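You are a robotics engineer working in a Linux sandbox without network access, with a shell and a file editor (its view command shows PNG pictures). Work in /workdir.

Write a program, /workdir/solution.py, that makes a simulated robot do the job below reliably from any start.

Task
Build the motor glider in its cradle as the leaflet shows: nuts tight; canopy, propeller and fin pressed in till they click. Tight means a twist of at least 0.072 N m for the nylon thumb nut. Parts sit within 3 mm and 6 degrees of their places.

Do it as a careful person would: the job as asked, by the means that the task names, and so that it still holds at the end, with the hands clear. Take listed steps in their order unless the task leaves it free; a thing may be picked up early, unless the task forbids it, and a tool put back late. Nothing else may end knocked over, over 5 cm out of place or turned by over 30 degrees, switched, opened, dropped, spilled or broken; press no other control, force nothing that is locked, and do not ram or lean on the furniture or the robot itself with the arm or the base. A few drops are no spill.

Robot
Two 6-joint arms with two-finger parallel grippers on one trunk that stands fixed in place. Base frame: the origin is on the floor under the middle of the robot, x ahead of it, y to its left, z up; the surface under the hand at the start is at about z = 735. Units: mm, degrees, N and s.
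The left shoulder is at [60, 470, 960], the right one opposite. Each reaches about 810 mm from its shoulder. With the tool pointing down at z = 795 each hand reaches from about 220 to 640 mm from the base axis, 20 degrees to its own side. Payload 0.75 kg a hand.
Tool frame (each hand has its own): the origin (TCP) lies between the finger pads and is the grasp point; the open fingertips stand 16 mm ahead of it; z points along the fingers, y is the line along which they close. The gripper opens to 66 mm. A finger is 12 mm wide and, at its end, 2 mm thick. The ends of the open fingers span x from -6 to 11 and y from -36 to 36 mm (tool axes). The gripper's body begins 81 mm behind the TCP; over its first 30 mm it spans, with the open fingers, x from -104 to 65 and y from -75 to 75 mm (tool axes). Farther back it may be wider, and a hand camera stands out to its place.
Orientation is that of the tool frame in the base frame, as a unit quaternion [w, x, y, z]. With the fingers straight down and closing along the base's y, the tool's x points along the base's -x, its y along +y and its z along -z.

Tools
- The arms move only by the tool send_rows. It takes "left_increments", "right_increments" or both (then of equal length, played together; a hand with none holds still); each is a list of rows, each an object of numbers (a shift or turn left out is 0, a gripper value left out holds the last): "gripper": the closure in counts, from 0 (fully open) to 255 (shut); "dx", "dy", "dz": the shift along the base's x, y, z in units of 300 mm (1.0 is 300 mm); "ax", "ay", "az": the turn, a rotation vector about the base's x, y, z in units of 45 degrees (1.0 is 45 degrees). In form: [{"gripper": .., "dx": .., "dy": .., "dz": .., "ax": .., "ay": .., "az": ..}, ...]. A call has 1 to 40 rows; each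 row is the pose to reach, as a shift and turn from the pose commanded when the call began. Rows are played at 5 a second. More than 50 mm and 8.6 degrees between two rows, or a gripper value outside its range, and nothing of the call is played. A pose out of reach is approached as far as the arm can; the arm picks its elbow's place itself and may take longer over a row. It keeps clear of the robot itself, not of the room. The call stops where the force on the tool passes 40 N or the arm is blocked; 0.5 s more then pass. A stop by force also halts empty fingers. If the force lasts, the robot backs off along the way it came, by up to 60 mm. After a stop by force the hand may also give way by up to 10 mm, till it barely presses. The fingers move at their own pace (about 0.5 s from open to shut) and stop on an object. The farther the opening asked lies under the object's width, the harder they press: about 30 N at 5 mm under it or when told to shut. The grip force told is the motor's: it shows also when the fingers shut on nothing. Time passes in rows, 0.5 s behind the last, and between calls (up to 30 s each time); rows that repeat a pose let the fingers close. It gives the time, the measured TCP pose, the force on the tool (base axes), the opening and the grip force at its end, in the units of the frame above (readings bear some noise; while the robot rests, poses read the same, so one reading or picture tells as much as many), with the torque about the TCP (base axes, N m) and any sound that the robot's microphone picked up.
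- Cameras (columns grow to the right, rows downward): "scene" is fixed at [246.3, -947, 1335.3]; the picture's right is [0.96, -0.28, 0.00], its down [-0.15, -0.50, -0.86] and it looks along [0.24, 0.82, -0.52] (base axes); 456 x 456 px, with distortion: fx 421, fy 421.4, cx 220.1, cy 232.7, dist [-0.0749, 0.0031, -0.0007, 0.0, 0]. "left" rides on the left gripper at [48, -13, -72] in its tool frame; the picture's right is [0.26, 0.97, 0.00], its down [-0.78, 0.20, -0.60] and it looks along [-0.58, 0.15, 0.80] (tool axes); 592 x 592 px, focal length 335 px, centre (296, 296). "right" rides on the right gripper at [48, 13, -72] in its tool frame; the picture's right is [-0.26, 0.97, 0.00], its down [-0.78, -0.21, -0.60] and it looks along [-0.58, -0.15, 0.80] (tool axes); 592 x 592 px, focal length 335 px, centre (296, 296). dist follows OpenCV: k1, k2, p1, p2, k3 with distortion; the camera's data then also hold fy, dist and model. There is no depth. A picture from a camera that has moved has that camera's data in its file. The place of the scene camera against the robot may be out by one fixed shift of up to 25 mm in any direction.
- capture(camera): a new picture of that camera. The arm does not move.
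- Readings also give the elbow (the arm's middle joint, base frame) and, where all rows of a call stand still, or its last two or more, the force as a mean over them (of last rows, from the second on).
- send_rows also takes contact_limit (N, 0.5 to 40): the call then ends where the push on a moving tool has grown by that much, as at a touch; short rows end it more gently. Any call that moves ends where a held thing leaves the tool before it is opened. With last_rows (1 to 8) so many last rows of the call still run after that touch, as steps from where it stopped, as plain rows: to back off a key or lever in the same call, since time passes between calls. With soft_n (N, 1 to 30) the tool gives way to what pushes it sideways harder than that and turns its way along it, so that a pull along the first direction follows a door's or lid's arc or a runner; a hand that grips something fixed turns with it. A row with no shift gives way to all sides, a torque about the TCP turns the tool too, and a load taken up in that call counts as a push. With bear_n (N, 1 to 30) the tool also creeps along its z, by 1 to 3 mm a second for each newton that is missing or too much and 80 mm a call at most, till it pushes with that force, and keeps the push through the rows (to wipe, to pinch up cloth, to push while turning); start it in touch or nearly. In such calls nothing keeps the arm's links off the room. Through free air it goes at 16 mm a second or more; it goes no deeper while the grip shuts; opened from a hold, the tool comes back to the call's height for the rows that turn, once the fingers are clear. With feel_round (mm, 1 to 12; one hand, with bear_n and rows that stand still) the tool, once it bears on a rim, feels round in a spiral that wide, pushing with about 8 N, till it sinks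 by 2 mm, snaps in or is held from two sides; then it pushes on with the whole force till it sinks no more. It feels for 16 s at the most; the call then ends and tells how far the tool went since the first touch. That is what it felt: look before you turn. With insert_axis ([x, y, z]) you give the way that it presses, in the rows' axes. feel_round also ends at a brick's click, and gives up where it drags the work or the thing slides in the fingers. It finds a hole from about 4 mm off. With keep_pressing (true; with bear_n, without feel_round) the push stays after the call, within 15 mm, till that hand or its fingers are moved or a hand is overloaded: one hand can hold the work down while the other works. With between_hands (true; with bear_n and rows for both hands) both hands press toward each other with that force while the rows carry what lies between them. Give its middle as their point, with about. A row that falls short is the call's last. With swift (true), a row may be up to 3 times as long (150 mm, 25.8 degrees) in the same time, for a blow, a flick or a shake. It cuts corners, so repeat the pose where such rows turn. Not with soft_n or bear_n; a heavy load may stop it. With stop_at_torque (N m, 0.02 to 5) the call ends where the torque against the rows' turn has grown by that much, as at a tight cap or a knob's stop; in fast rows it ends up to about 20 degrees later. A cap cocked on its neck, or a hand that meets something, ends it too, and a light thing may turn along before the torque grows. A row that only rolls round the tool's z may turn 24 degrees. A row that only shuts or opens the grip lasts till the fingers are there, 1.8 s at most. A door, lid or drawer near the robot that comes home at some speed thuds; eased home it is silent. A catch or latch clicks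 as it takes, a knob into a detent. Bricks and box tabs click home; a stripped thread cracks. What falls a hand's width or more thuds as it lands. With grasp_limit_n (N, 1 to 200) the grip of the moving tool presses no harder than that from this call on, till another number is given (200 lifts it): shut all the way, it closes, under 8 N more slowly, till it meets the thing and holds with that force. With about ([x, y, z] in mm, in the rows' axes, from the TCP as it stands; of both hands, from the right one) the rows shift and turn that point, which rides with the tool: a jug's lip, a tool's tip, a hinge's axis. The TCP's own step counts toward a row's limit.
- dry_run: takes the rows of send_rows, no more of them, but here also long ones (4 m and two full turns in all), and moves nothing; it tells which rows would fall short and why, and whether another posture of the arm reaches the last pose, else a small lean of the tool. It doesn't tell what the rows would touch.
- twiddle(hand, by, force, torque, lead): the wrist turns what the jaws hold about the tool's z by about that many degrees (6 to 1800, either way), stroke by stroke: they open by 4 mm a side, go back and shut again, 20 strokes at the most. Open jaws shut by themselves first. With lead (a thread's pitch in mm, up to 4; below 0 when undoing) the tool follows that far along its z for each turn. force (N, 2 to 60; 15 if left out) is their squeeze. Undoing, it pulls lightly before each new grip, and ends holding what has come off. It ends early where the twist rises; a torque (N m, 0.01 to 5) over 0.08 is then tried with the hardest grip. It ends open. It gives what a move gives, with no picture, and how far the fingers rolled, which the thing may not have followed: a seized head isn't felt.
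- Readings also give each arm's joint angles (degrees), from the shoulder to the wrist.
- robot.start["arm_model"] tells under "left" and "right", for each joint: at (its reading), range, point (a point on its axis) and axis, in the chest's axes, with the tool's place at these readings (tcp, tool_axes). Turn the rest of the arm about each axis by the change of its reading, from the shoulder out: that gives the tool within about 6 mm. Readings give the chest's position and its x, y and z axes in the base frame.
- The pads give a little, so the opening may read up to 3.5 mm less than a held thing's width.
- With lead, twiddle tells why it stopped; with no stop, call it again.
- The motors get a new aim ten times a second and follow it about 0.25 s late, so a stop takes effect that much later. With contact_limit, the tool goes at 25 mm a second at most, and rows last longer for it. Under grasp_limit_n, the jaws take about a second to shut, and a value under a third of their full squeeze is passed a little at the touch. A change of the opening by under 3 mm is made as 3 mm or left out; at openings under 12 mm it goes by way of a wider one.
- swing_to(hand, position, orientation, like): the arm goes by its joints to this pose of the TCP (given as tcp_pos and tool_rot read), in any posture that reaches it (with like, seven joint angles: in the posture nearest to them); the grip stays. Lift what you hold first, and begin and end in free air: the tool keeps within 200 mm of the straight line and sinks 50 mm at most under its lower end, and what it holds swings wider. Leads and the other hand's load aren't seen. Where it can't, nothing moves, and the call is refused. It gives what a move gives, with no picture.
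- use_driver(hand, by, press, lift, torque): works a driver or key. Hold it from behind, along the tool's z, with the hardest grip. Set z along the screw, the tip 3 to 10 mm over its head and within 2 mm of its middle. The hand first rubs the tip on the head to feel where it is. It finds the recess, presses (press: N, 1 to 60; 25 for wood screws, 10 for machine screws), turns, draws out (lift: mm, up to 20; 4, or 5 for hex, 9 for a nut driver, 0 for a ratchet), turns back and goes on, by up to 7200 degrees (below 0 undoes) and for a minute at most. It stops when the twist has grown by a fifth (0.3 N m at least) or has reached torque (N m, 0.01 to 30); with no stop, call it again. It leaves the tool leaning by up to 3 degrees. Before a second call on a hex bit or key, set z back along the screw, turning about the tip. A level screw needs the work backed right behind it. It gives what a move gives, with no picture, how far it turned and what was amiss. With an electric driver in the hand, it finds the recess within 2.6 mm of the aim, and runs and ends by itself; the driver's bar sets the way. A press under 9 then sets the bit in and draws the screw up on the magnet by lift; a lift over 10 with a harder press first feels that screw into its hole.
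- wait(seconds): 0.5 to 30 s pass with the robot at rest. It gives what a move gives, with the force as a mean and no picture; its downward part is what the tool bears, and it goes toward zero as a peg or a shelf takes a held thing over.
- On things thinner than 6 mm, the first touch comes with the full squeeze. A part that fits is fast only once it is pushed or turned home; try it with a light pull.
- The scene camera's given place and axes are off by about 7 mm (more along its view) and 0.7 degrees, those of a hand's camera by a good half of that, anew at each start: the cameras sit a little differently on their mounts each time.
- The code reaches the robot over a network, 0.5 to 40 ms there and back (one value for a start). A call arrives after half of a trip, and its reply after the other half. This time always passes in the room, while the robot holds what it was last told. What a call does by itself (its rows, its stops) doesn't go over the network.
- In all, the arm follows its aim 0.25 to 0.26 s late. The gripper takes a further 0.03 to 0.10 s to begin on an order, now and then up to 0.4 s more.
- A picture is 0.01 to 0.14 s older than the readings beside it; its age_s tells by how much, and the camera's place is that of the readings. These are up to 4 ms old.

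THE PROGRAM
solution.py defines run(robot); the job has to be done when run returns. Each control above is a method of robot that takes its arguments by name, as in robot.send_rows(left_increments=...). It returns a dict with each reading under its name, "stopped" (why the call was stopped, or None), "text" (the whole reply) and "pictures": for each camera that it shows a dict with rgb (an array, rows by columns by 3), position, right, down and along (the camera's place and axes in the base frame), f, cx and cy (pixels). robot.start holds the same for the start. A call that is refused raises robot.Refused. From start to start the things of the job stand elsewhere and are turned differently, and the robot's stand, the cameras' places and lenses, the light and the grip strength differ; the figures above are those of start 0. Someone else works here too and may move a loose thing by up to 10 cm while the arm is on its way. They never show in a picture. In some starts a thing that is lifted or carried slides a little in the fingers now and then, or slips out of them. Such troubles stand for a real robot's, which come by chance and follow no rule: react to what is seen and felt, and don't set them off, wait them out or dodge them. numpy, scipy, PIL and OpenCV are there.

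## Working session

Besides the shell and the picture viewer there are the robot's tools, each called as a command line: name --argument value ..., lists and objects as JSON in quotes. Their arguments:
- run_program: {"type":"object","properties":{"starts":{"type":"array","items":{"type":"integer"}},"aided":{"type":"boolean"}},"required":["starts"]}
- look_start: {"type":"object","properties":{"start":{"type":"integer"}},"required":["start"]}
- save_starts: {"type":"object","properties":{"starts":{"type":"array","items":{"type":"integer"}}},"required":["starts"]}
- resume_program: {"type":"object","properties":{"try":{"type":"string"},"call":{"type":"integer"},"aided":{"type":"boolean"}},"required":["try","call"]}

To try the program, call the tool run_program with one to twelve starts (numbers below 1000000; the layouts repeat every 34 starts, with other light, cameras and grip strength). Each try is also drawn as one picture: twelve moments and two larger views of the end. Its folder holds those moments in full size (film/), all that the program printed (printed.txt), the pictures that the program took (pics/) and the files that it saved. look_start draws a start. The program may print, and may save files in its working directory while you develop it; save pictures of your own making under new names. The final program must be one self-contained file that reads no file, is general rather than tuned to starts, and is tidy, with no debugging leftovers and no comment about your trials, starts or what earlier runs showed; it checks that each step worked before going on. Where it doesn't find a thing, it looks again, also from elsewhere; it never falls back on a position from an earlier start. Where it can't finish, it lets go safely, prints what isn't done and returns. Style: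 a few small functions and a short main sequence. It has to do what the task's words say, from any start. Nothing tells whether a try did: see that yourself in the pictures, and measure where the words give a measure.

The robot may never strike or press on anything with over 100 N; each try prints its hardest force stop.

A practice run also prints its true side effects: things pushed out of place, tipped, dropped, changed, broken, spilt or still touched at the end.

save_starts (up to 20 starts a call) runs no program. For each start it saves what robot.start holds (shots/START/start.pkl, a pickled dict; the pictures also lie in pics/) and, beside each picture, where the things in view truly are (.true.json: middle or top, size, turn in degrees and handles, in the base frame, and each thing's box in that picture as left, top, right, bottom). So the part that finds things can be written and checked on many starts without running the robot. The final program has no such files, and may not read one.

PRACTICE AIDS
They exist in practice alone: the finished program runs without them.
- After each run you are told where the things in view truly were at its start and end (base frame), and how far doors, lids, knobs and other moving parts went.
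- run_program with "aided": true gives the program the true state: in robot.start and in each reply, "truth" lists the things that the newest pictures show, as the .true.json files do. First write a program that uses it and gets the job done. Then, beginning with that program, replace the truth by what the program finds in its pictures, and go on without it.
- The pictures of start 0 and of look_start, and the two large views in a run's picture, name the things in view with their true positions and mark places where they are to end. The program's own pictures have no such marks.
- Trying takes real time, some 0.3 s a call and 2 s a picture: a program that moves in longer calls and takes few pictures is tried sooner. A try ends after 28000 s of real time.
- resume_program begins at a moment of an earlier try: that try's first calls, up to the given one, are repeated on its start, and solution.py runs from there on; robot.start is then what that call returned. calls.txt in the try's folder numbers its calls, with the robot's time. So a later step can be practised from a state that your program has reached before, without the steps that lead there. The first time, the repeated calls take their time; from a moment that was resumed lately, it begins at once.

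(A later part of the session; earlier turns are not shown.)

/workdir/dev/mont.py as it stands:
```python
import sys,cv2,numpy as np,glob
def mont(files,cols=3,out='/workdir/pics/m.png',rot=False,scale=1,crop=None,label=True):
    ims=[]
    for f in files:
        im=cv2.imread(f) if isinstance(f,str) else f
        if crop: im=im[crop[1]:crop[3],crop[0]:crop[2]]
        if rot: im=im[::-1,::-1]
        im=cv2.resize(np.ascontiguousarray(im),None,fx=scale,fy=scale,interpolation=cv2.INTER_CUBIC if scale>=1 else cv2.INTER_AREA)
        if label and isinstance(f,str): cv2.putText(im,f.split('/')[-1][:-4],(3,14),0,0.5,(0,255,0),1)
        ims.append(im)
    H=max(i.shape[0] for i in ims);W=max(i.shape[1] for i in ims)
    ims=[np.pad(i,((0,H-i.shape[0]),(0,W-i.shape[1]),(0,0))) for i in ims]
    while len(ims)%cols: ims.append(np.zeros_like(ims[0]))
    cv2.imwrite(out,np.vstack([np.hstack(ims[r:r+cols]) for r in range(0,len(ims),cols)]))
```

View /workdir/start0/pics/000_scene.png

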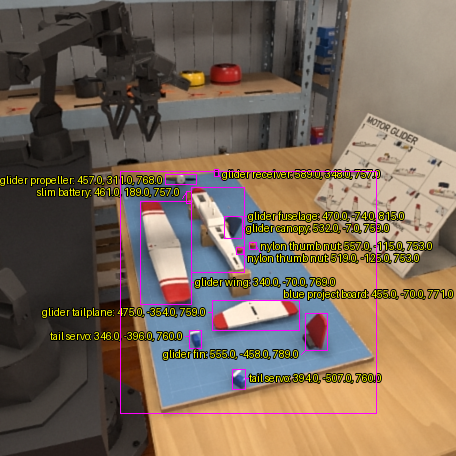

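```bash
cd /workdir; cat dev/x5.py dev/x6.py | cut -c1-330; ls runs | tail -32 | tr '\n' ' '; dev/lg 028_start12 60 | grep -E 'gripped|load|peck|PLAN|push'; dev/lg 036_start0 70
```

```text
from x4 import *
def run(robot):
    R,B=begin(robot,'/workdir/runs/020_start0/cp_over1.pkl');arm=B.arms[0];part=arm.load;D=part.depth
    for method in ('scrub','tilt','feel'):
      for o in ((1.2,1.2),(-1.2,1.2),(1.2,-1.2),(-1.2,-1.2),(0,0))[:5 if method!='feel' else 2]:
        arm.glide(holding(B,arm,D+25));v=arm.look();mouth=seat_at(B,part,D)[:3,3];measure_fuselage(B,arm,v,mouth);measure_load(B,arm,v,spread(.3,.3,.3,.3,1,.3))
        mouth=seat_at(B,part,D)[:3,3];at=lambda h:pose((*o,0))@holding(B,arm,D+h);rad=rot(arm.joints[0]*Z)@X;tan=np.cross(Z,rad)
        if method=='tilt':
            s=np.array([-1,-1]);corner=mouth+(7*s[0],11*s[1],0);tl=lambda T,k,d:moved(T,np.r_[-d*s,0,-4*s[1]*k,6*s[0]*k,0],corner)
            arm.close_in(tl(at(6),1,1.8),5);arm.close_in(tl(at(6),1,1.8),5);arm.close_in(tl(at(-5),1,1.8),10);say('touch',between(tl(at(0),1,1.8),arm.tool,corner),arm.force)
            arm.aim=tool_for(arm.joints_at(tl(at(-5),1,1.8)));arm.push(tl(at(-5),1,-1),np.r_[.7*s,-.5],corner,8);say('drag',between(tl(at(0),1,0),arm.tool,corner)+np.r_[o,0,0,0,0],arm.force)
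        else:
            arm.close_in(at(6),5);arm.close_in(at(6),5);arm.close_in(at(-5),10);say('touch',off(B,arm),arm.force)
            arm.aim=tool_for(arm.joints_at(at(-5)))
        if method=='scrub':
            n=np.arange(1,33);st=np.outer(3*np.sin(n*np.pi/2),rad)+np.outer(7*np.sin(n*2*np.pi/32),tan)-np.outer(n/16,Z);arm.step(np.c_[st,0*st]);say('scrubbed',off(B,arm),arm.force)
        if method=='feel':
            r=arm.read(R.send_rows(left_increments=[dict(dx=0)]*2,bear_n=3,feel_round=3,insert_axis=[0,0,-1]));say(r['text'][:0],'felt',off(B,arm),arm.force);arm.aim=None
        else: arm.push(holding(B,arm,0),-1*Z,mouth)
        say('==',method,o,off(B,arm),arm.force);arm.relax()
from x4 import *
def pecks(B,arm,part,n=12,inn=7,look=3):
    D=part.depth;m=np.zeros(3);W=part.way
    for k in range(n):
        arm.close_in(pose(m)@holding(B,arm,D-inn),12-m@W,W);o=off(B,arm);block=o[:3]@W-D+inn;say('peck',o[:3]-D*W,o[3:],arm.force)
        m=.4*(o[:3]-o[:3]@W*W)+block*W
        if block<1.5 or k%look==look-1:
            v=arm.look();measure_load(B,arm,v,spread(.5,.3,.5,.3,2,.3));measure_fuselage(B,arm,v,seat_at(B,part,D)[:3,3],2);say('now',off(B,arm))
        if block<1.5: return True
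def press(B,arm,part,forces):
    for F in forces:
        r=arm.push(holding(B,arm,0),-F*part.way,seat_at(B,part,0)[:3,3]);say('push',F,off(B,arm),arm.force)
        if r.get('heard'): break
    arm.relax();v=arm.look();measure_load(B,arm,v,spread(1,.3,1,.5,2,.5));measure_fuselage(B,arm,v,seat_at(B,part,0)[:3,3]);say('seated',off(B,arm))
def run(robot):
    k=start_no();R,B=begin(robot);startup(B);checkpoint('seen');from_truth(B)
    for i in {7:(0,1,4),11:(6,7),12:(8,)}[k]:
        part=B.parts[i];arm,grip=fetch(B,part)
        if not pecks(B,arm,part): return
        press(B,arm,part,range(2,32,2) if part.clicks else (1,))
        release(B,arm,part,part.widths[grip]);checkpoint('done%d'%i)
020_start0 021_start0 022_start11 022_start12 022_start2 022_start7 023_start11 024_start12 025_start6 026_start11 026_start12 026_start7 027_start12 028_start11 028_start12 028_start7 029_start12 030_start12 031_start12 032_start12 033_start12 034_start12 035_start12 036_start0 036_start1 036_start11 036_start2 036_start25 036_start7 037_start11 037_start12 037_start3 23 v9 gripped 26.60 32.00 [ 0.22 -2.57 1.08 -0.38 -0.1 -0.07] [-0.3 0.4 1. ]
24 v10 load wing 205 213 [ 2.48 2.56 0.48 0.73 0.09 -1.02]
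28 v11 load wing 210 232 [-0.09 0.03 0.22 0.33 0.02 -0.25]
31 v12 load wing 217 231 [0.02 0.02 0. 0.07 0.54 0.03]
32 v12 peck [ 1.4 -0.16 -9.78] [0.05 0.44 0.08] [-0.5 0.3 0.2]
33 v13 load wing 124 194 [-0.1 0.11 0.29 -0.12 2.42 0.22]
34 v13 push 1 [ 1.12 0.69 -0.06 -0.26 0.06 -0.2 ] [-2.9 2.1 1.2]
36 v14 load wing 167 191 [-0.03 -0.09 -0.16 -0.13 3.51 0.06]
16 v8 rehearsed [ 1.33 2.11 3.62 -0.06 -0.38 -0.51]
17 v8 rehearsed [ 0.43 0.29 1.68 0.19 -0.18 0.06]
18 v9 measure tailplane 345 345 [-0.01 -0.05 -0.03 0.09 0.01 -0.01]
19 v9 at grip [-2.03 -1.14 -2.08 -0.4 0.36 -0.21] [-2.5 -0.5 -0.1]
20 v9 at grip [ 1.03 -0.61 1.17 -0.16 -0.11 -0.19] [-1.9 -0.4 0.2]
22 v9 gripped 46.20 58.00 [ 2.22 -0.74 0.84 -0.05 -0.35 0.15] [-2.5 -0.1 1. ]
23 v10 load tailplane [(204, 320), (209, 322)] [-1.02 -0.98 3.15 -0.2 -0.76 1. ]
24 v10 sight (0, 45, 30) [-2, 0, -2, -3, 8, 7]
26 v11 load tailplane [(173, 312), (179, 314)] [-0.73 -0.09 0.17 0. -0.47 0.53]
26 v11 fuselage 132 133 [-0.1 -0.1 -0.17 0.01 -0.34 -0.01]
27 v11 rehearsed [ 3.21 3.42 6.55 0.36 -1.1 -0.84]
28 v11 rehearsed [-1.97 -0.29 -1.41 -0.07 0.24 0.17]
29 v12 load tailplane [(177, 312), (181, 310)] [ 0.39 0.15 -0.43 0.03 0.72 0.18]
29 v12 fuselage 45 45 [-0.14 0.15 -0.01 0. -0. -0.05]
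29 v12 offset 10.23 [-2.44 -0.11 0. ] [-0.16 0.68 0.02]
29 v12 CHECKPOINT over6 29
30 v12 peck 1.68 [1.27 0.38 0. ] [ 0.9 -0.3 1.5]
31 v13 load tailplane [(173, 309), (183, 308)] [ 0.45 0.16 -0.56 0.01 1.59 -0.96]
31 v13 fuselage 46 65 [ 0.43 -0.87 1.2 -0.1 -0.02 0.04]
31 v13 offset -0.61 [0.52 1.19 0. ] [0.39 1.27 0.73]
32 v13 push 2 -4.16 [1.05 0.13 0. ] [1.7 1.2 3.4]
34 v14 load tailplane [(171, 297), (184, 300)] [ 0.41 0.06 -0.56 -0.05 1.94 -0.44]
34 v14 fuselage 46 67 [ 0.3 -1.98 0.84 -0.07 -0.01 0.03]
34 v14 offset -2.89 [0.59 0.91 0. ] [-0.22 2.44 0.78]
34 v14 clicked False
37 v15 measure tailplane 153 320 [-2.51 0.22 0.33 -0.09 -0.03 -3.56]
37 v15 ENDED [ 0.59 0.91 -2.89 -0.22 2.44 0.78] truth [(([ 13., -176., 66.]), -1.0, 0, ([64., 69.]))] [(([14., -4., 68.]), 0.0, 0, ([ 36., 100.]))]
37 v15 CHECKPOINT done6 37
37 v15 PLAN fin right 22 True lean 0.07 [ 29.04 27.38 88.96 -3.72 62.54 119.18]
39 v16 measure fin 97 103 [ 0.15 0.07 0.01 0.06 0.11 -0.06]
40 v16 rehearsed [ 4.04 3.3 13.56 -0.01 -1.45 0.01]
41 v16 rehearsed [-0.06 0.39 0.52 -0.01 -0.34 0.1 ]
42 v17 measure fin 115 117 [ 0.03 -0.15 0.02 0.05 0.01 -0.08]
43 v17 at grip [-0.41 -0.54 -0.67 -0.2 0.13 -0.37] [ 0.8 -0.5 1.3]
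45 v17 gripped 2.00 5.00 [-0.67 -0.45 -1.51 0.05 0.2 -0.61] [0.7 0.8 3.9]
46 v18 load fin [(91, 121), (92, 121)] [-0.21 -0.18 -0.11 1.44 0.02 2.31]
47 v18 sight (-30, 0, 25) [1, 7, 7, 3, -1, -5]
49 v19 load fin [(94, 139), (95, 139)] [ 0.01 -0.03 0.11 0.29 -0.04 0.31]
49 v19 fuselage 7 7 [-1.38 -0.33 -0.05 -0. 0.1 0.07]
50 v19 rehearsed [ 2.91 0.64 8.68 0.82 -1. -0.34]
51 v19 rehearsed [-1.34 -0.19 -1.15 -0.26 0.21 0.1 ]
52 v20 load fin [(129, 156)] [ 0.41 -0.37 -0.41 -1.06 -0.58 -1.41]
52 v20 fuselage 39 39 [-1.48 -1.58 0. -0. 0.09 0.06]
52 v20 offset 23.24 [ 0.67 -0.62 0. ] [-0.86 -1.01 1.58]
52 v20 CHECKPOINT over7 52
53 v20 peck 1.91 [0.89 0.58 0. ] [0.4 0.2 0.7]
54 v20 peck 6.27 [-0.49 -0.17 0. ] [-3. -2. 7.5]
55 v20 peck 5.51 [-3.25 -0.72 0. ] [-4.9 -1.7 8.7]
56 v21 load fin [(140, 153)] [-0.29 -0.12 0.22 0.91 0.69 -0.37]
56 v21 fuselage 0 34 [ 0. -1.58 0. 0. 0. 0. ]
56 v21 offset 14.28 [-4.4 -0.48 0. ] [0.57 1.65 0.7 ]
57 v21 peck 4.71 [-1.69 -0.07 0. ] [-5.4 -1.5 9.7]
58 v21 peck 6.00 [ 0.11 -0.53 0. ] [-5. -0.8 9.4]
59 v21 peck 5.62 [0.01 0.82 0. ] [-5.1 -1.4 9.6]
60 v22 load fin [(134, 153)] [-0.28 -0.17 0.02 1.19 0.22 0.12]
60 v22 fuselage 0 40 [-0. -1.58 -0. 0. 0. 0. ]
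60 v22 offset 14.84 [-1.28 0.76 0. ] [ 0.17 1.13 -0.22]
61 v22 peck 5.09 [0.09 0.42 0. ] [-6.4 -0.8 9.7]
62 v22 peck 5.64 [-0.3 0.21 0. ] [-3.3 -2. 9.1]
63 v22 peck 5.89 [0.37 0.8 0. ] [-5.3 -1.2 9.5]
64 v23 load fin [(148, 153)] [-0.16 0.1 -0.09 -0.97 -0.04 0.01]
64 v23 fuselage 38 38 [ 2.17 0.69 -1.32 -0.04 -0.11 -0.09]
64 v23 offset 16.33 [-2.51 -1.72 0. ] [ 0.14 -0.7 0.07]
65 v23 peck 5.83 [ 0.35 -0.57 0. ] [-4.3 -0.9 9.9]
66 v23 peck 6.42 [2.13 0.57 0. ] [-3. -1. 9.3]
67 v23 peck 6.49 [-0.35 -0.59 0. ] [-4.9 -2.1 10.8]
68 v24 load fin [(145, 153)] [-0.29 -0.02 -0.06 -0.07 -0.41 -0.01]
68 v24 fuselage 43 43 [ 0.22 0.61 -0.53 -0.02 -0.01 -0.02]
68 v24 offset 14.61 [ 1.5 -0.98 0. ] [-0.34 -0.23 -0.01]
68 v24 TROUBLE the fin does not go in
```

```bash
cd /workdir; cat dev/dv.py | cut -c1-260; dev/lg 036_start7 25; dev/lg 036_start2 25
```

```text
import sys;sys.path[:0]=['/workdir/src','/workdir/dev']
import pickle,glob,time,json
from c_view import *
from mont import mont
np.set_printoptions(precision=2,suppress=True,linewidth=170)
def lab(im,t,y=16):
    im=np.ascontiguousarray(im);cv2.putText(im,t,(3,y),0,0.5,(0,255,0),1);return im
def sd(*a): return np.diag(np.array(a,float)**2)
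def draw(v,items,others=(),sc=2,gam=0.7,box=None,size=None,pad=25,reach=3):
    S=[]
    for sh,fr in items:
        p,t,ti=v.samples(sh,fr,[o for o in list(others)+list(items) if o[0] is not sh])
        if len(p)==0: continue
        px,o=v.across(apply(fr,p),t@fr[:3,:3].T);S.append((px,o,v.edges(px,o,ti,reach)))
    if box is None:
        if size and S:
            a=np.vstack([s[0] for s in S]);c=(a.min(0)+a.max(0))/2;w=min(int((a.max(0)-a.min(0)).max()+2*pad),592);x0,y0=np.clip(c-w/2,0,592-w).astype(int);box=(x0,y0,w,w)
        else: box=(0,0,592,592)
    x0,y0,w,h=box
    if size: sc=size/w
    im=cv2.resize(v.rgb[y0:y0+h,x0:x0+w,::-1],(int(round(w*sc)),int(round(h*sc))),interpolation=cv2.INTER_CUBIC);im=(255*(np.clip(im,0,255)/255)**gam).astype('u1')
    f=lambda p:tuple(int(round(16*((a-b+.5)*sc-.5))) for a,b in zip(p,(x0,y0)))
    for px,o,e in S:
        for a,b,c in zip(px,o,e):
            cv2.circle(im,f(a),16,(0,0,255) if np.isnan(c) else (0,255,0) if abs(c)<1 else (0,255,255),-1,cv2.LINE_AA,4)
    return im
def calib(make,p0,obs,prior,reaches=(6,4,3,2,2),verbose=True):
    """make(p, ob)->Shape; obs: list of dict(v, key, others); poses: shared dict in each ob['poses'][key]=(frame, guess, spread)"""
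    names=list(p0);p=np.array([p0[k] for k in names],float);pp=p.copy();pr=np.array([1/prior.get(k,prior['*'])**2 for k in names])
    P=obs[0]['poses'];keys=list(P);n=len(p)
    for reach in reaches:
        H=np.zeros((n+6*len(keys),)*2);b=np.zeros(len(H));allr=[];cache={}
        def shapes(ob):
            k=ob.get('sk')
            if k not in cache: cache[k]=[make(dict(zip(names,p+d)),ob) for d in np.vstack([np.zeros(n),0.02*np.eye(n)])]
            return cache[k]
        for ob in obs:
            v=ob['v'];fr=P[ob['key']][0];sh=shapes(ob);pts,tan,ti=v.samples(sh[0],fr,ob.get('others',()))
            if 'sel' in ob: k=ob['sel'](pts);pts,tan,ti=pts[k],tan[k],ti[k]
            if len(pts)<6: continue
            W=apply(fr,pts);px,o=v.across(W,tan@fr[:3,:3].T);e=v.edges(px,o,ti,reach);ok=np.isfinite(e);r=-np.nan_to_num(e)
            loc=apply(inv(v.camera),W);pull=np.c_[o,-np.sum(o*loc[:,:2],1)/loc[:,2]]*v.focal/loc[:,2:]@v.camera[:3,:3].T
            J=np.zeros((len(r),len(H)));i=n+6*keys.index(ob['key']);J[:,i:i+6]=np.c_[pull,np.radians(np.cross(W-fr[:3,3],pull))]
            for j in range(n):
                E=np.vstack([it.ends for it in sh[j+1].solids+sh[j+1].marks if it.tint is not None]);d=E[:,1]-E[:,0]
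                t=np.clip(np.einsum('ijk,jk->ij',pts[:,None]-E[:,0],d)/np.maximum((d*d).sum(1),1e-9),0,1);Q=E[:,0]+t[...,None]*d-pts[:,None]
                Q=Q[np.arange(len(pts)),norm(Q,axis=2).argmin(1)];Q[norm(Q,axis=1)>0.2]=0;J[:,j]=np.sum((Q@fr[:3,:3].T)*pull,1)/0.02
            w=ok/(1+(r/max(reach/2,.7))**2)**2;H+=J.T@(J*w[:,None]);b+=J.T@(w*r);allr.append(np.where(ok,r,np.nan))
        H[:n,:n]+=np.diag(pr);b[:n]+=pr*(p-pp)
        for i,k in enumerate(keys):
            s=slice(n+6*i,n+6*i+6);A=inv(P[k][2]);H[s,s]+=A;b[s]+=A@between(P[k][1],P[k][0])
        x=-np.linalg.solve(H,b);p+=x[:n]
        for i,k in enumerate(keys): P[k][0]=moved(P[k][0],x[n+6*i:n+6*i+6])
        allr=np.concatenate(allr)
    if verbose:
        print('n',len(allr),'found %.2f good %.2f mad %.2f'%(np.isfinite(allr).mean(),np.mean(np.abs(allr)<1),np.nanmedian(np.abs(allr))))
        print(' '.join('%s=%.2f(%.2f)'%(k,a,s) for k,a,s in zip(names,p,np.sqrt(np.diag(inv(H))))))
    return dict(zip(names,p))

def hand(gap):
    tip=[(-.8,0,15),(-.8,1.6,15),(9.2,0,14.3),(9.2,1.6,14.3),(-19.1,5,-36.9),(-19.1,25.2,-36.9),(20,5,-39.6),(20,25.2,-39.6)]
    base=np.vstack([corners((-26,24),(5,26),(-40,-55)),corners((-21,18),(5,26),(-33,)),corners((-22,19),(6,26),(-80,))])
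    return Shape([Solid((np.array(p)+(0,gap/2,0))*(1,s,1),t) for s in(-1,1) for p,t in((tip,DARK),(base,None))])
def views006():
    import ld,kin
    L,S=ld.load('006');Cs=pickle.load(open('/workdir/dev/C006.pkl','rb'));V={}
    off={'right':pose((4.06,6.4,2.24),(-.41,.23,-.26)),'left':pose((1.15,.81,2.61),(.06,.11,.68))};H=hand(66)
    for i,C in Cs.items():
        h=S[i]['h'];v=View(S[i]['pic'],C);v.hand=(H,C@inv(inv(kin.tcp(S[i]['r'],h))@kin.campose(S[i]['pic']))@off[h]);V[i]=v
    return V
55 v20 fuselage 85 96 [-0.57 1.53 0.08 0.01 -0.05 0.13]
55 v20 offset 18.75 [-0.86 0. -0.11] [-0.06 0.07 -0.42]
55 v20 CHECKPOINT over5 55
56 v20 peck -0.34 [0.7 0. 0.13] [-3.3 2.6 1. ]
57 v20 look l no grid
57 v21 load propeller [(181, 241), (181, 240)] [ 0.05 -0.02 -0.04 -0.01 0.29 -0.01]
57 v21 fuselage 99 124 [ 0.13 0.6 0.88 0.18 -0.07 0. ]
57 v21 offset 5.54 [ 0.04 0. -0.51] [-0.51 0.06 0.29]
58 v21 push 3.00 0.29 [ 0.12 0. -0.64] [-4.7 7.5 1.9]
59 v21 push 4.50 0.25 [ 0.47 0. -0.73] [-5.1 10.3 2.9]
60 v21 push 6.00 0.27 [ 0.55 0. -0.78] [-3.2 13.7 3. ]
61 v21 push 7.50 0.29 [ 0.62 0. -0.84] [-3.6 15.8 3.3]
62 v21 push 9.00 -1.67 [ 0.75 0. -1.04] [-3. 16.2 3.5]
63 v21 push 10.50 -24.86 [-8.76 0. -0.56] [-0.7 10.2 0.1]
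64 v21 push 12.00 -25.26 [-8.1 0. -0.61] [ 1.9 12.8 0.1]
65 v21 push 13.50 -30.69 [-9.86 0. -0.27] [ 1.5 14.1 0.4]
66 v21 !!  {'heard': 'snap'}
66 v21 push 15.00 -37.89 [-12.34 0. 0.03] [ 2.3 12.3 1.6]
68 v22 load propeller [(69, 100), (56, 71)] [-4.56 -0.07 6.13 0.18 -9.64 -0.62]
68 v22 fuselage 0 50 [0. 0.78 0. 0. 0. 0. ]
68 v22 offset -45.19 [-0.3 0. -8.78] [ 8.16 -3.22 -3.36]
68 v22 clicked True
71 v23 measure propeller 36 55 [ 0.43 -1.89 -0.01 -0. -0. 2.3 ]
71 v23 ENDED [ 0.55 -47.09 -8.78 8.22 -3.06 -1.06] truth [(([ 14., 212., 56.]), -90.0, 90, ([42., 70.]))] [(([14., -2., 68.]), 0.0, 0, ([ 36., 100.]))
71 v23 CHECKPOINT done5 71
74 v19 load propeller [(172, 216), (170, 215)] [-0.01 -0.03 0.02 -0.06 -0.22 0.05]
74 v19 fuselage 77 88 [ 0.18 0.11 0.07 -0. -0.07 -0.05]
75 v19 rehearsed [ 1.44 3.29 1.21 -0.49 -0.32 0.24]
76 v19 rehearsed [-0.14 -0.04 0.17 -0. 0.15 0.11]
77 v20 load propeller [(176, 216)] [-0.01 0.01 0.02 -0.08 0.07 -0.04]
77 v20 fuselage 83 95 [ 0.11 0.08 0.09 0. -0.08 0.02]
77 v20 offset 18.99 [0.07 0. 0.36] [-0.05 0.18 0.08]
77 v20 CHECKPOINT over5 77
78 v20 peck 1.03 [0.28 0. 0.13] [-2.6 2.6 0.3]
79 v21 load propeller [(162, 201)] [ 0. -0. 0.02 -0.02 0.15 -0.01]
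79 v21 fuselage 102 121 [ 0.74 -0.66 0.68 0.06 0.05 0.01]
79 v21 offset 6.63 [-0.42 0. -0.5 ] [-0.22 -0.14 0.04]
80 v21 push 3.00 1.08 [ 0.16 0. -0.58] [-5. 9.6 1.9]
81 v21 push 4.50 1.02 [ 0.36 0. -0.7 ] [-6.7 11.6 3. ]
82 v21 push 6.00 0.81 [ 0.43 0. -0.68] [-5.6 13.8 3.2]
83 v21 push 7.50 -0.67 [ 0.79 0. -0.62] [-3.7 14.5 7.1]
84 v21 !!  {'heard': 'snap'}
84 v21 push 9.00 -2.66 [ 1.04 0. -0.06] [-3.8 17. 8.8]
86 v22 load propeller [(153, 186)] [-0.22 -0.01 0.41 -0.47 1.37 0.34]
86 v22 fuselage 170 189 [ 1.11 -0.83 0.15 0.24 0.03 -0.19]
86 v22 offset 0.06 [0.07 0. 0.07] [-0.45 -0.47 -0.47]
86 v22 clicked True
89 v23 measure propeller 152 169 [-1.74 0.49 0.07 -0.07 0.06 -0.39]
89 v23 ENDED [-1.74 0.55 0.15 -0.51 -0.41 -0.87] truth [(([ 16., 208., 57.]), 270.0, 90, ([41., 72.]))] [(([16., -6., 69.]), 0.0, 3, ([ 35., 102.]))]
89 v23 CHECKPOINT done5 89
```

```bash
cd /workdir; for r in 030 031 032 033 034 035; do echo == $r; W=170 dev/lg ${r}_start12 14; done; ls dev/__pycache__ | head -40
```

```text
== 030
68 v1 swing 35 [-0.75 -2.38 9.99 2.54 -0.74 -0.3 ] [-2.1 2. 0.7] [-0.03 0.04 -0.03] 27.80 [-45.67 62.39 27.89 18.4 69. -37.33]
69 v2 back [(([15., 49., 99.]), 53.0, 0, ([ 93., 105.]))] 27.80 [-2.1 2. 0.7] [-0.03 0.04 -0.03]
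71 v2 swing -35 [-2.01 1.11 -6.82 -0.22 2.6 3.5 ] [ 0.4 -0.6 0.2] [ 0.04 -0.01 0.01] 0.00 [-32.82 70.42 14.79 -24.45 76.98 46.28]
72 v3 turned [(([28., 51., 99.]), 55.0, 17, ([ 90., 108.]))] 0.00 [ 0.4 -0.6 0.2] [ 0.04 -0.01 0.01]
74 v3 swing 35 [ 4.26 10.23 0.06 2.16 0.7 0.18] [-3.7 1.8 2.7] [-0.01 0. -0.03] 28.00 [-43.94 61.22 33.22 15.7 65.83 -37.8 ]
75 v4 back [(([16., 64., 98.]), 34.0, 0, ([ 92., 104.]))] 28.00 [-3.7 1.8 2.7] [-0.01 0. -0.03]
77 v4 swing -35 [ -7.22 4.03 -16.97 0.38 2.22 0.82] [ 0.4 -1.8 -1.7] [0.03 0.02 0.03] 14.70 [-32.13 71.31 14.72 -25.09 79.48 49.28]
78 v4 look l no grid
78 v5 turned [(([ 19., 54., 114.]), -38.0, 4, ([107., 120.]))] 14.70 [ 0.4 -1.8 -1.7] [0.03 0.02 0.03]
80 v5 swing 35 [-1.73 3.77 -5.59 1.38 0.5 -0.1 ] [-2.8 1.9 1.7] [-0.01 0.06 -0.03] 27.80 [-44.55 59.45 36.47 16.99 63.55 -38.68]
81 v6 back [(([16., 49., 99.]), -35.0, 0, ([ 93., 105.]))] 27.80 [-2.8 1.9 1.7] [-0.01 0.06 -0.03]
83 v6 swing -35 [ 1.59 3.85 -2.01 -0.69 1.84 4.22] [0.1 0.9 0.9] [-0.01 0.02 -0.03] 0.00 [-31.93 69.96 14.93 -24.74 78.12 46.37]
84 v7 turned [(([14., 49., 99.]), -37.0, 1, ([ 93., 105.]))] 0.00 [0.1 0.9 0.9] [-0.01 0.02 -0.03]
84 v7 CHECKPOINT turned 84
== 031
65 v-1 !!  {'fingers rolled': 90.0, 'strokes': 2}
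65 v-1 time: 117.6 | left_tcp_pos: [569.5, 41.6, 855.7] | left_tool_rot: [0.224, 0.901, 0.363, 0.077] | left_wrist_force: [1.7, -0.7, 0.2] | left_mean force: [1.05, -1.1,
66 v0 tw [(([16., 50., 99.]), 2.0, 0, ([ 93., 105.]))] 25.40 [ 1.7 -0.7 0.2] [ 0. 0. -0.02] [ -3.65 -1.29 -4.67 31.58 -31.69 -78.52] [-38.62 54.73 45.14 -5.99 53.26 99.93
67 v0 !! the grip shut on nothing {'fingers rolled': 50.0, 'strokes': 1}
67 v0 time: 146.5 | left_tcp_pos: [566.5, 45.3, 852.3] | left_tool_rot: [0.157, 0.052, 0.973, -0.159] | left_wrist_force: [1.2, -1.5, -0.5] | left_mean force: [1.06, -1.0
68 v1 tw [(([ 4., 50., 100.]), -51.0, 13, ([ 92., 109.]))] 28.50 [ 1.2 -1.5 -0.5] [ 0.09 -0.03 0.1 ] [ -5.87 2.41 -7.74 -11.83 14.91 34.69] [-38.7 54.79 45.22 -5.18 54.6 
69 v1 !! the jaws are shut, and hold nothing {'fingers rolled': 0.0, 'strokes': 0}
69 v1 time: 148.6 | left_tcp_pos: [566.4, 46.8, 853.0] | left_tool_rot: [0.156, 0.051, 0.974, -0.154] | left_wrist_force: [-0.8, 1.5, 0.1] | left_mean force: [0.15, -0.29
70 v2 tw [(([ 4., 52., 101.]), -52.0, 13, ([ 92., 109.]))] 28.00 [-0.8 1.5 0.1] [ 0.14 -0.04 0.01] [ -5.92 4.02 -6.94 -11.2 14.82 34.93] [-38.74 54.81 44.88 -4.61 55.33 -
70 v2 CHECKPOINT turned 70
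== 032
66 v0 first [(([13., 50., 99.]), 61.0, 3, ([ 93., 106.]))] 16.20 [-0.8 1.1 2.6] [-0.04 0.15 0.03] [ -2.84 -2.25 -0.66 10.24 -9.81 -26.62] [-38.43 55.01 43.82 -6.92 54.52 
68 v1 strokes [(([14., 49., 99.]), 222.0, 2, ([ 93., 105.]))] 16.20 [1.2 0.2 4.3] [-0.01 0.13 0.02] [ -1.58 -1.01 -6.67 10.45 -9.38 -26.51] [-38.28 55.76 43.44 -6.95 54.5
70 v2 strokes [(([13., 49., 98.]), 44.0, 2, ([ 92., 105.]))] 16.20 [ 0.8 -0.3 5.2] [0.02 0.14 0.01] [ -2.16 -1.35 -7.4 10.53 -9.39 -26.42] [-38.37 55.66 43.8 -6.74 54.24 
72 v3 strokes [(([14., 49., 98.]), 222.0, 1, ([ 92., 104.]))] 16.20 [0.9 0.5 4.4] [-0.01 0.19 0.01] [ -1.58 -1.56 -6.81 10.67 -9.27 -26.39] [-38.39 55.95 43.05 -6.54 54.8
74 v4 strokes [(([14., 49., 98.]), 44.0, 2, ([ 91., 104.]))] 16.00 [-1.2 1.2 4. ] [-0.05 0.04 0.02] [ -1.96 -1.03 -7.12 10.64 -9.26 -26.48] [-38.35 55.78 43.45 -6.72 54.5
76 v5 strokes [(([13., 49., 97.]), 223.0, 2, ([ 91., 104.]))] 16.00 [-0.7 0.2 3.3] [-0.01 0.14 0.03] [ -2.38 -1.51 -7.38 10.67 -9.12 -26.32] [-38.43 55.89 43.23 -6.62 54.
76 v5 CHECKPOINT turned 76
== 033
82 v2 strokes [(([16., 49., 97.]), 82.0, 1, ([ 91., 103.]))] 0.00 [ 1.6 -1.1 3.3] tq -0.052 [ 2.9 -3.28 14.04] 19.88
82 v2 CHECKPOINT t1 82
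84 v3 strokes [(([16., 49., 97.]), 109.0, 0, ([ 91., 103.]))] 0.00 [ 3. -2.5 3.6] tq 0.002 [ 1.89 -3.36 14.07] 19.96
84 v3 CHECKPOINT t2 84
86 v4 strokes [(([16., 49., 97.]), 129.0, 0, ([ 91., 103.]))] 0.00 [ 3.1 -2.7 2.6] tq -0.034 [ 2.29 -3.97 14.05] 19.92
86 v4 CHECKPOINT t3 86
88 v5 strokes [(([16., 49., 97.]), 141.0, 0, ([ 91., 103.]))] 0.00 [ 3.2 -2.5 3.3] tq -0.000 [ 2.17 -3.36 13.99] 20.08
88 v5 CHECKPOINT t4 88
90 v6 strokes [(([16., 49., 97.]), 163.0, 1, ([ 91., 103.]))] 0.00 [ 2.9 -2.6 3.3] tq -0.063 [ 2.08 -3.39 13.96] 19.68
90 v6 CHECKPOINT t5 90
92 v7 strokes [(([16., 49., 97.]), 198.0, 0, ([ 91., 103.]))] 0.00 [ 1.4 -2.3 1.3] tq -0.009 [ 1.8 -3.56 14.16] 19.75
92 v7 CHECKPOINT t6 92
94 v8 strokes [(([16., 49., 97.]), 216.0, 1, ([ 91., 103.]))] 0.00 [ 3.7 -2.8 3.5] tq -0.032 [ 3.41 -2.46 14.08] 19.78
94 v8 CHECKPOINT t7 94
== 034
78 v0 strokes [(([14., 49., 97.]), 39.0, 1, ([ 91., 103.]))] 16.20 9.30 [-0.1 0.6 4.5] tq -0.090 [14.39 52.69 92.89] 40.41 195.80
78 v0 CHECKPOINT t0 78
80 v1 strokes [(([15., 49., 96.]), 176.0, 1, ([ 90., 103.]))] 16.20 9.40 [ 2.3 -0.1 5. ] tq -0.073 [14.81 52.16 92.92] 39.96 208.40
80 v1 CHECKPOINT t1 80
82 v2 strokes [(([14., 49., 96.]), -48.0, 2, ([ 90., 103.]))] 16.00 8.80 [ 3. -0.9 4.7] tq -0.064 [14.22 51.3 92.23] 40.58 220.90
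82 v2 CHECKPOINT t2 82
84 v3 strokes [(([14., 49., 96.]), 86.0, 2, ([ 90., 102.]))] 15.80 9.40 [0. 1.1 3.5] tq -0.066 [14.02 51.64 92.63] 40.40 234.90
84 v3 CHECKPOINT t3 84
86 v4 strokes [(([14., 49., 95.]), 222.0, 2, ([ 89., 102.]))] 15.80 8.60 [-0.7 0.6 3.9] tq -0.006 [14.17 51.68 92.93] 40.21 248.10
86 v4 CHECKPOINT t4 86
88 v5 strokes [(([13., 49., 95.]), -4.0, 3, ([ 88., 101.]))] 15.80 9.10 [ 1.9 -0.7 3. ] tq -0.024 [13.88 50.51 91.85] 40.19 261.00
88 v5 CHECKPOINT t5 88
90 v6 strokes [(([15., 49., 94.]), 187.0, 0, ([ 88., 100.]))] 15.80 9.90 [1. 0.7 5.3] tq -0.090 [14.07 53.66 91.75] 39.85 274.20
90 v6 CHECKPOINT t6 90
== 035
116 v-1  +10 171.00 1 [ 89. 101.] 14.70 8.70 [-3.3 2. 1.4] [-0.03 0.1 0.03] tq -0.070 13.62
118 v-1  +10 170.00 2 [ 88. 101.] 14.40 7.60 [-3. 3.9 1.9] [-0.04 0.06 0.06] tq -0.086 23.71
121 v-1 shut 12.5 170.00 1 [ 89. 101.] 14.70 8.50 [-3.7 3.7 0. ] [-0.02 -0.03 0.04] tq -0.031 -6.87
123 v-1  +10 170.00 0 [ 89. 101.] 14.60 8.10 [-4. 2.2 0.5] [0. 0.05 0.07] tq -0.080 3.04
125 v-1  +10 170.00 0 [ 89. 101.] 14.70 8.60 [-1.7 3.3 -0.5] [0.02 0.08 0.12] tq -0.129 13.29
127 v-1  +10 170.00 1 [ 89. 101.] 14.40 7.60 [-4.7 2.8 0.9] [0.03 0.05 0.03] tq -0.036 24.06
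130 v-1 shut 11 170.00 2 [ 89. 101.] 14.40 12.80 [ 1.3 -1.6 0.9] [0.11 0.06 0.02] tq -0.007 -6.91
132 v-1  +10 170.00 0 [ 89. 101.] 14.40 13.60 [-3.3 3.6 -0.1] [ 0.02 -0.05 0.17] tq -0.128 2.81
134 v-1  +10 170.00 1 [ 89. 101.] 14.60 12.60 [-2.2 1.4 1.3] [0.06 0.06 0.17] tq -0.156 13.09
136 v-1  +10 170.00 2 [ 89. 101.] 14.10 12.00 [-3.7 3.1 0.1] [-0.06 -0.03 0.03] tq -0.033 23.67
139 v-1 shut 0 170.00 1 [ 89. 101.] 14.10 32.60 [-4.1 2.4 -0.2] [ 0.02 -0.05 0.04] tq -0.012 -7.10
141 v-1  +10 170.00 0 [ 89. 101.] 13.80 33.30 [-2.8 2.1 -0.2] [0.08 0.08 0.24] tq -0.219 2.53
143 v-1  +10 170.00 1 [ 89. 101.] 13.60 33.30 [-5.2 5.3 0.8] [-0.06 0.13 0.16] tq -0.205 12.92
145 v-1  +10 168.00 0 [ 89. 101.] 13.00 33.40 [-3.1 4.4 1.1] [-0.05 0.22 0.05] tq -0.136 23.50ls: cannot access 'dev/__pycache__': No such file or directory
```

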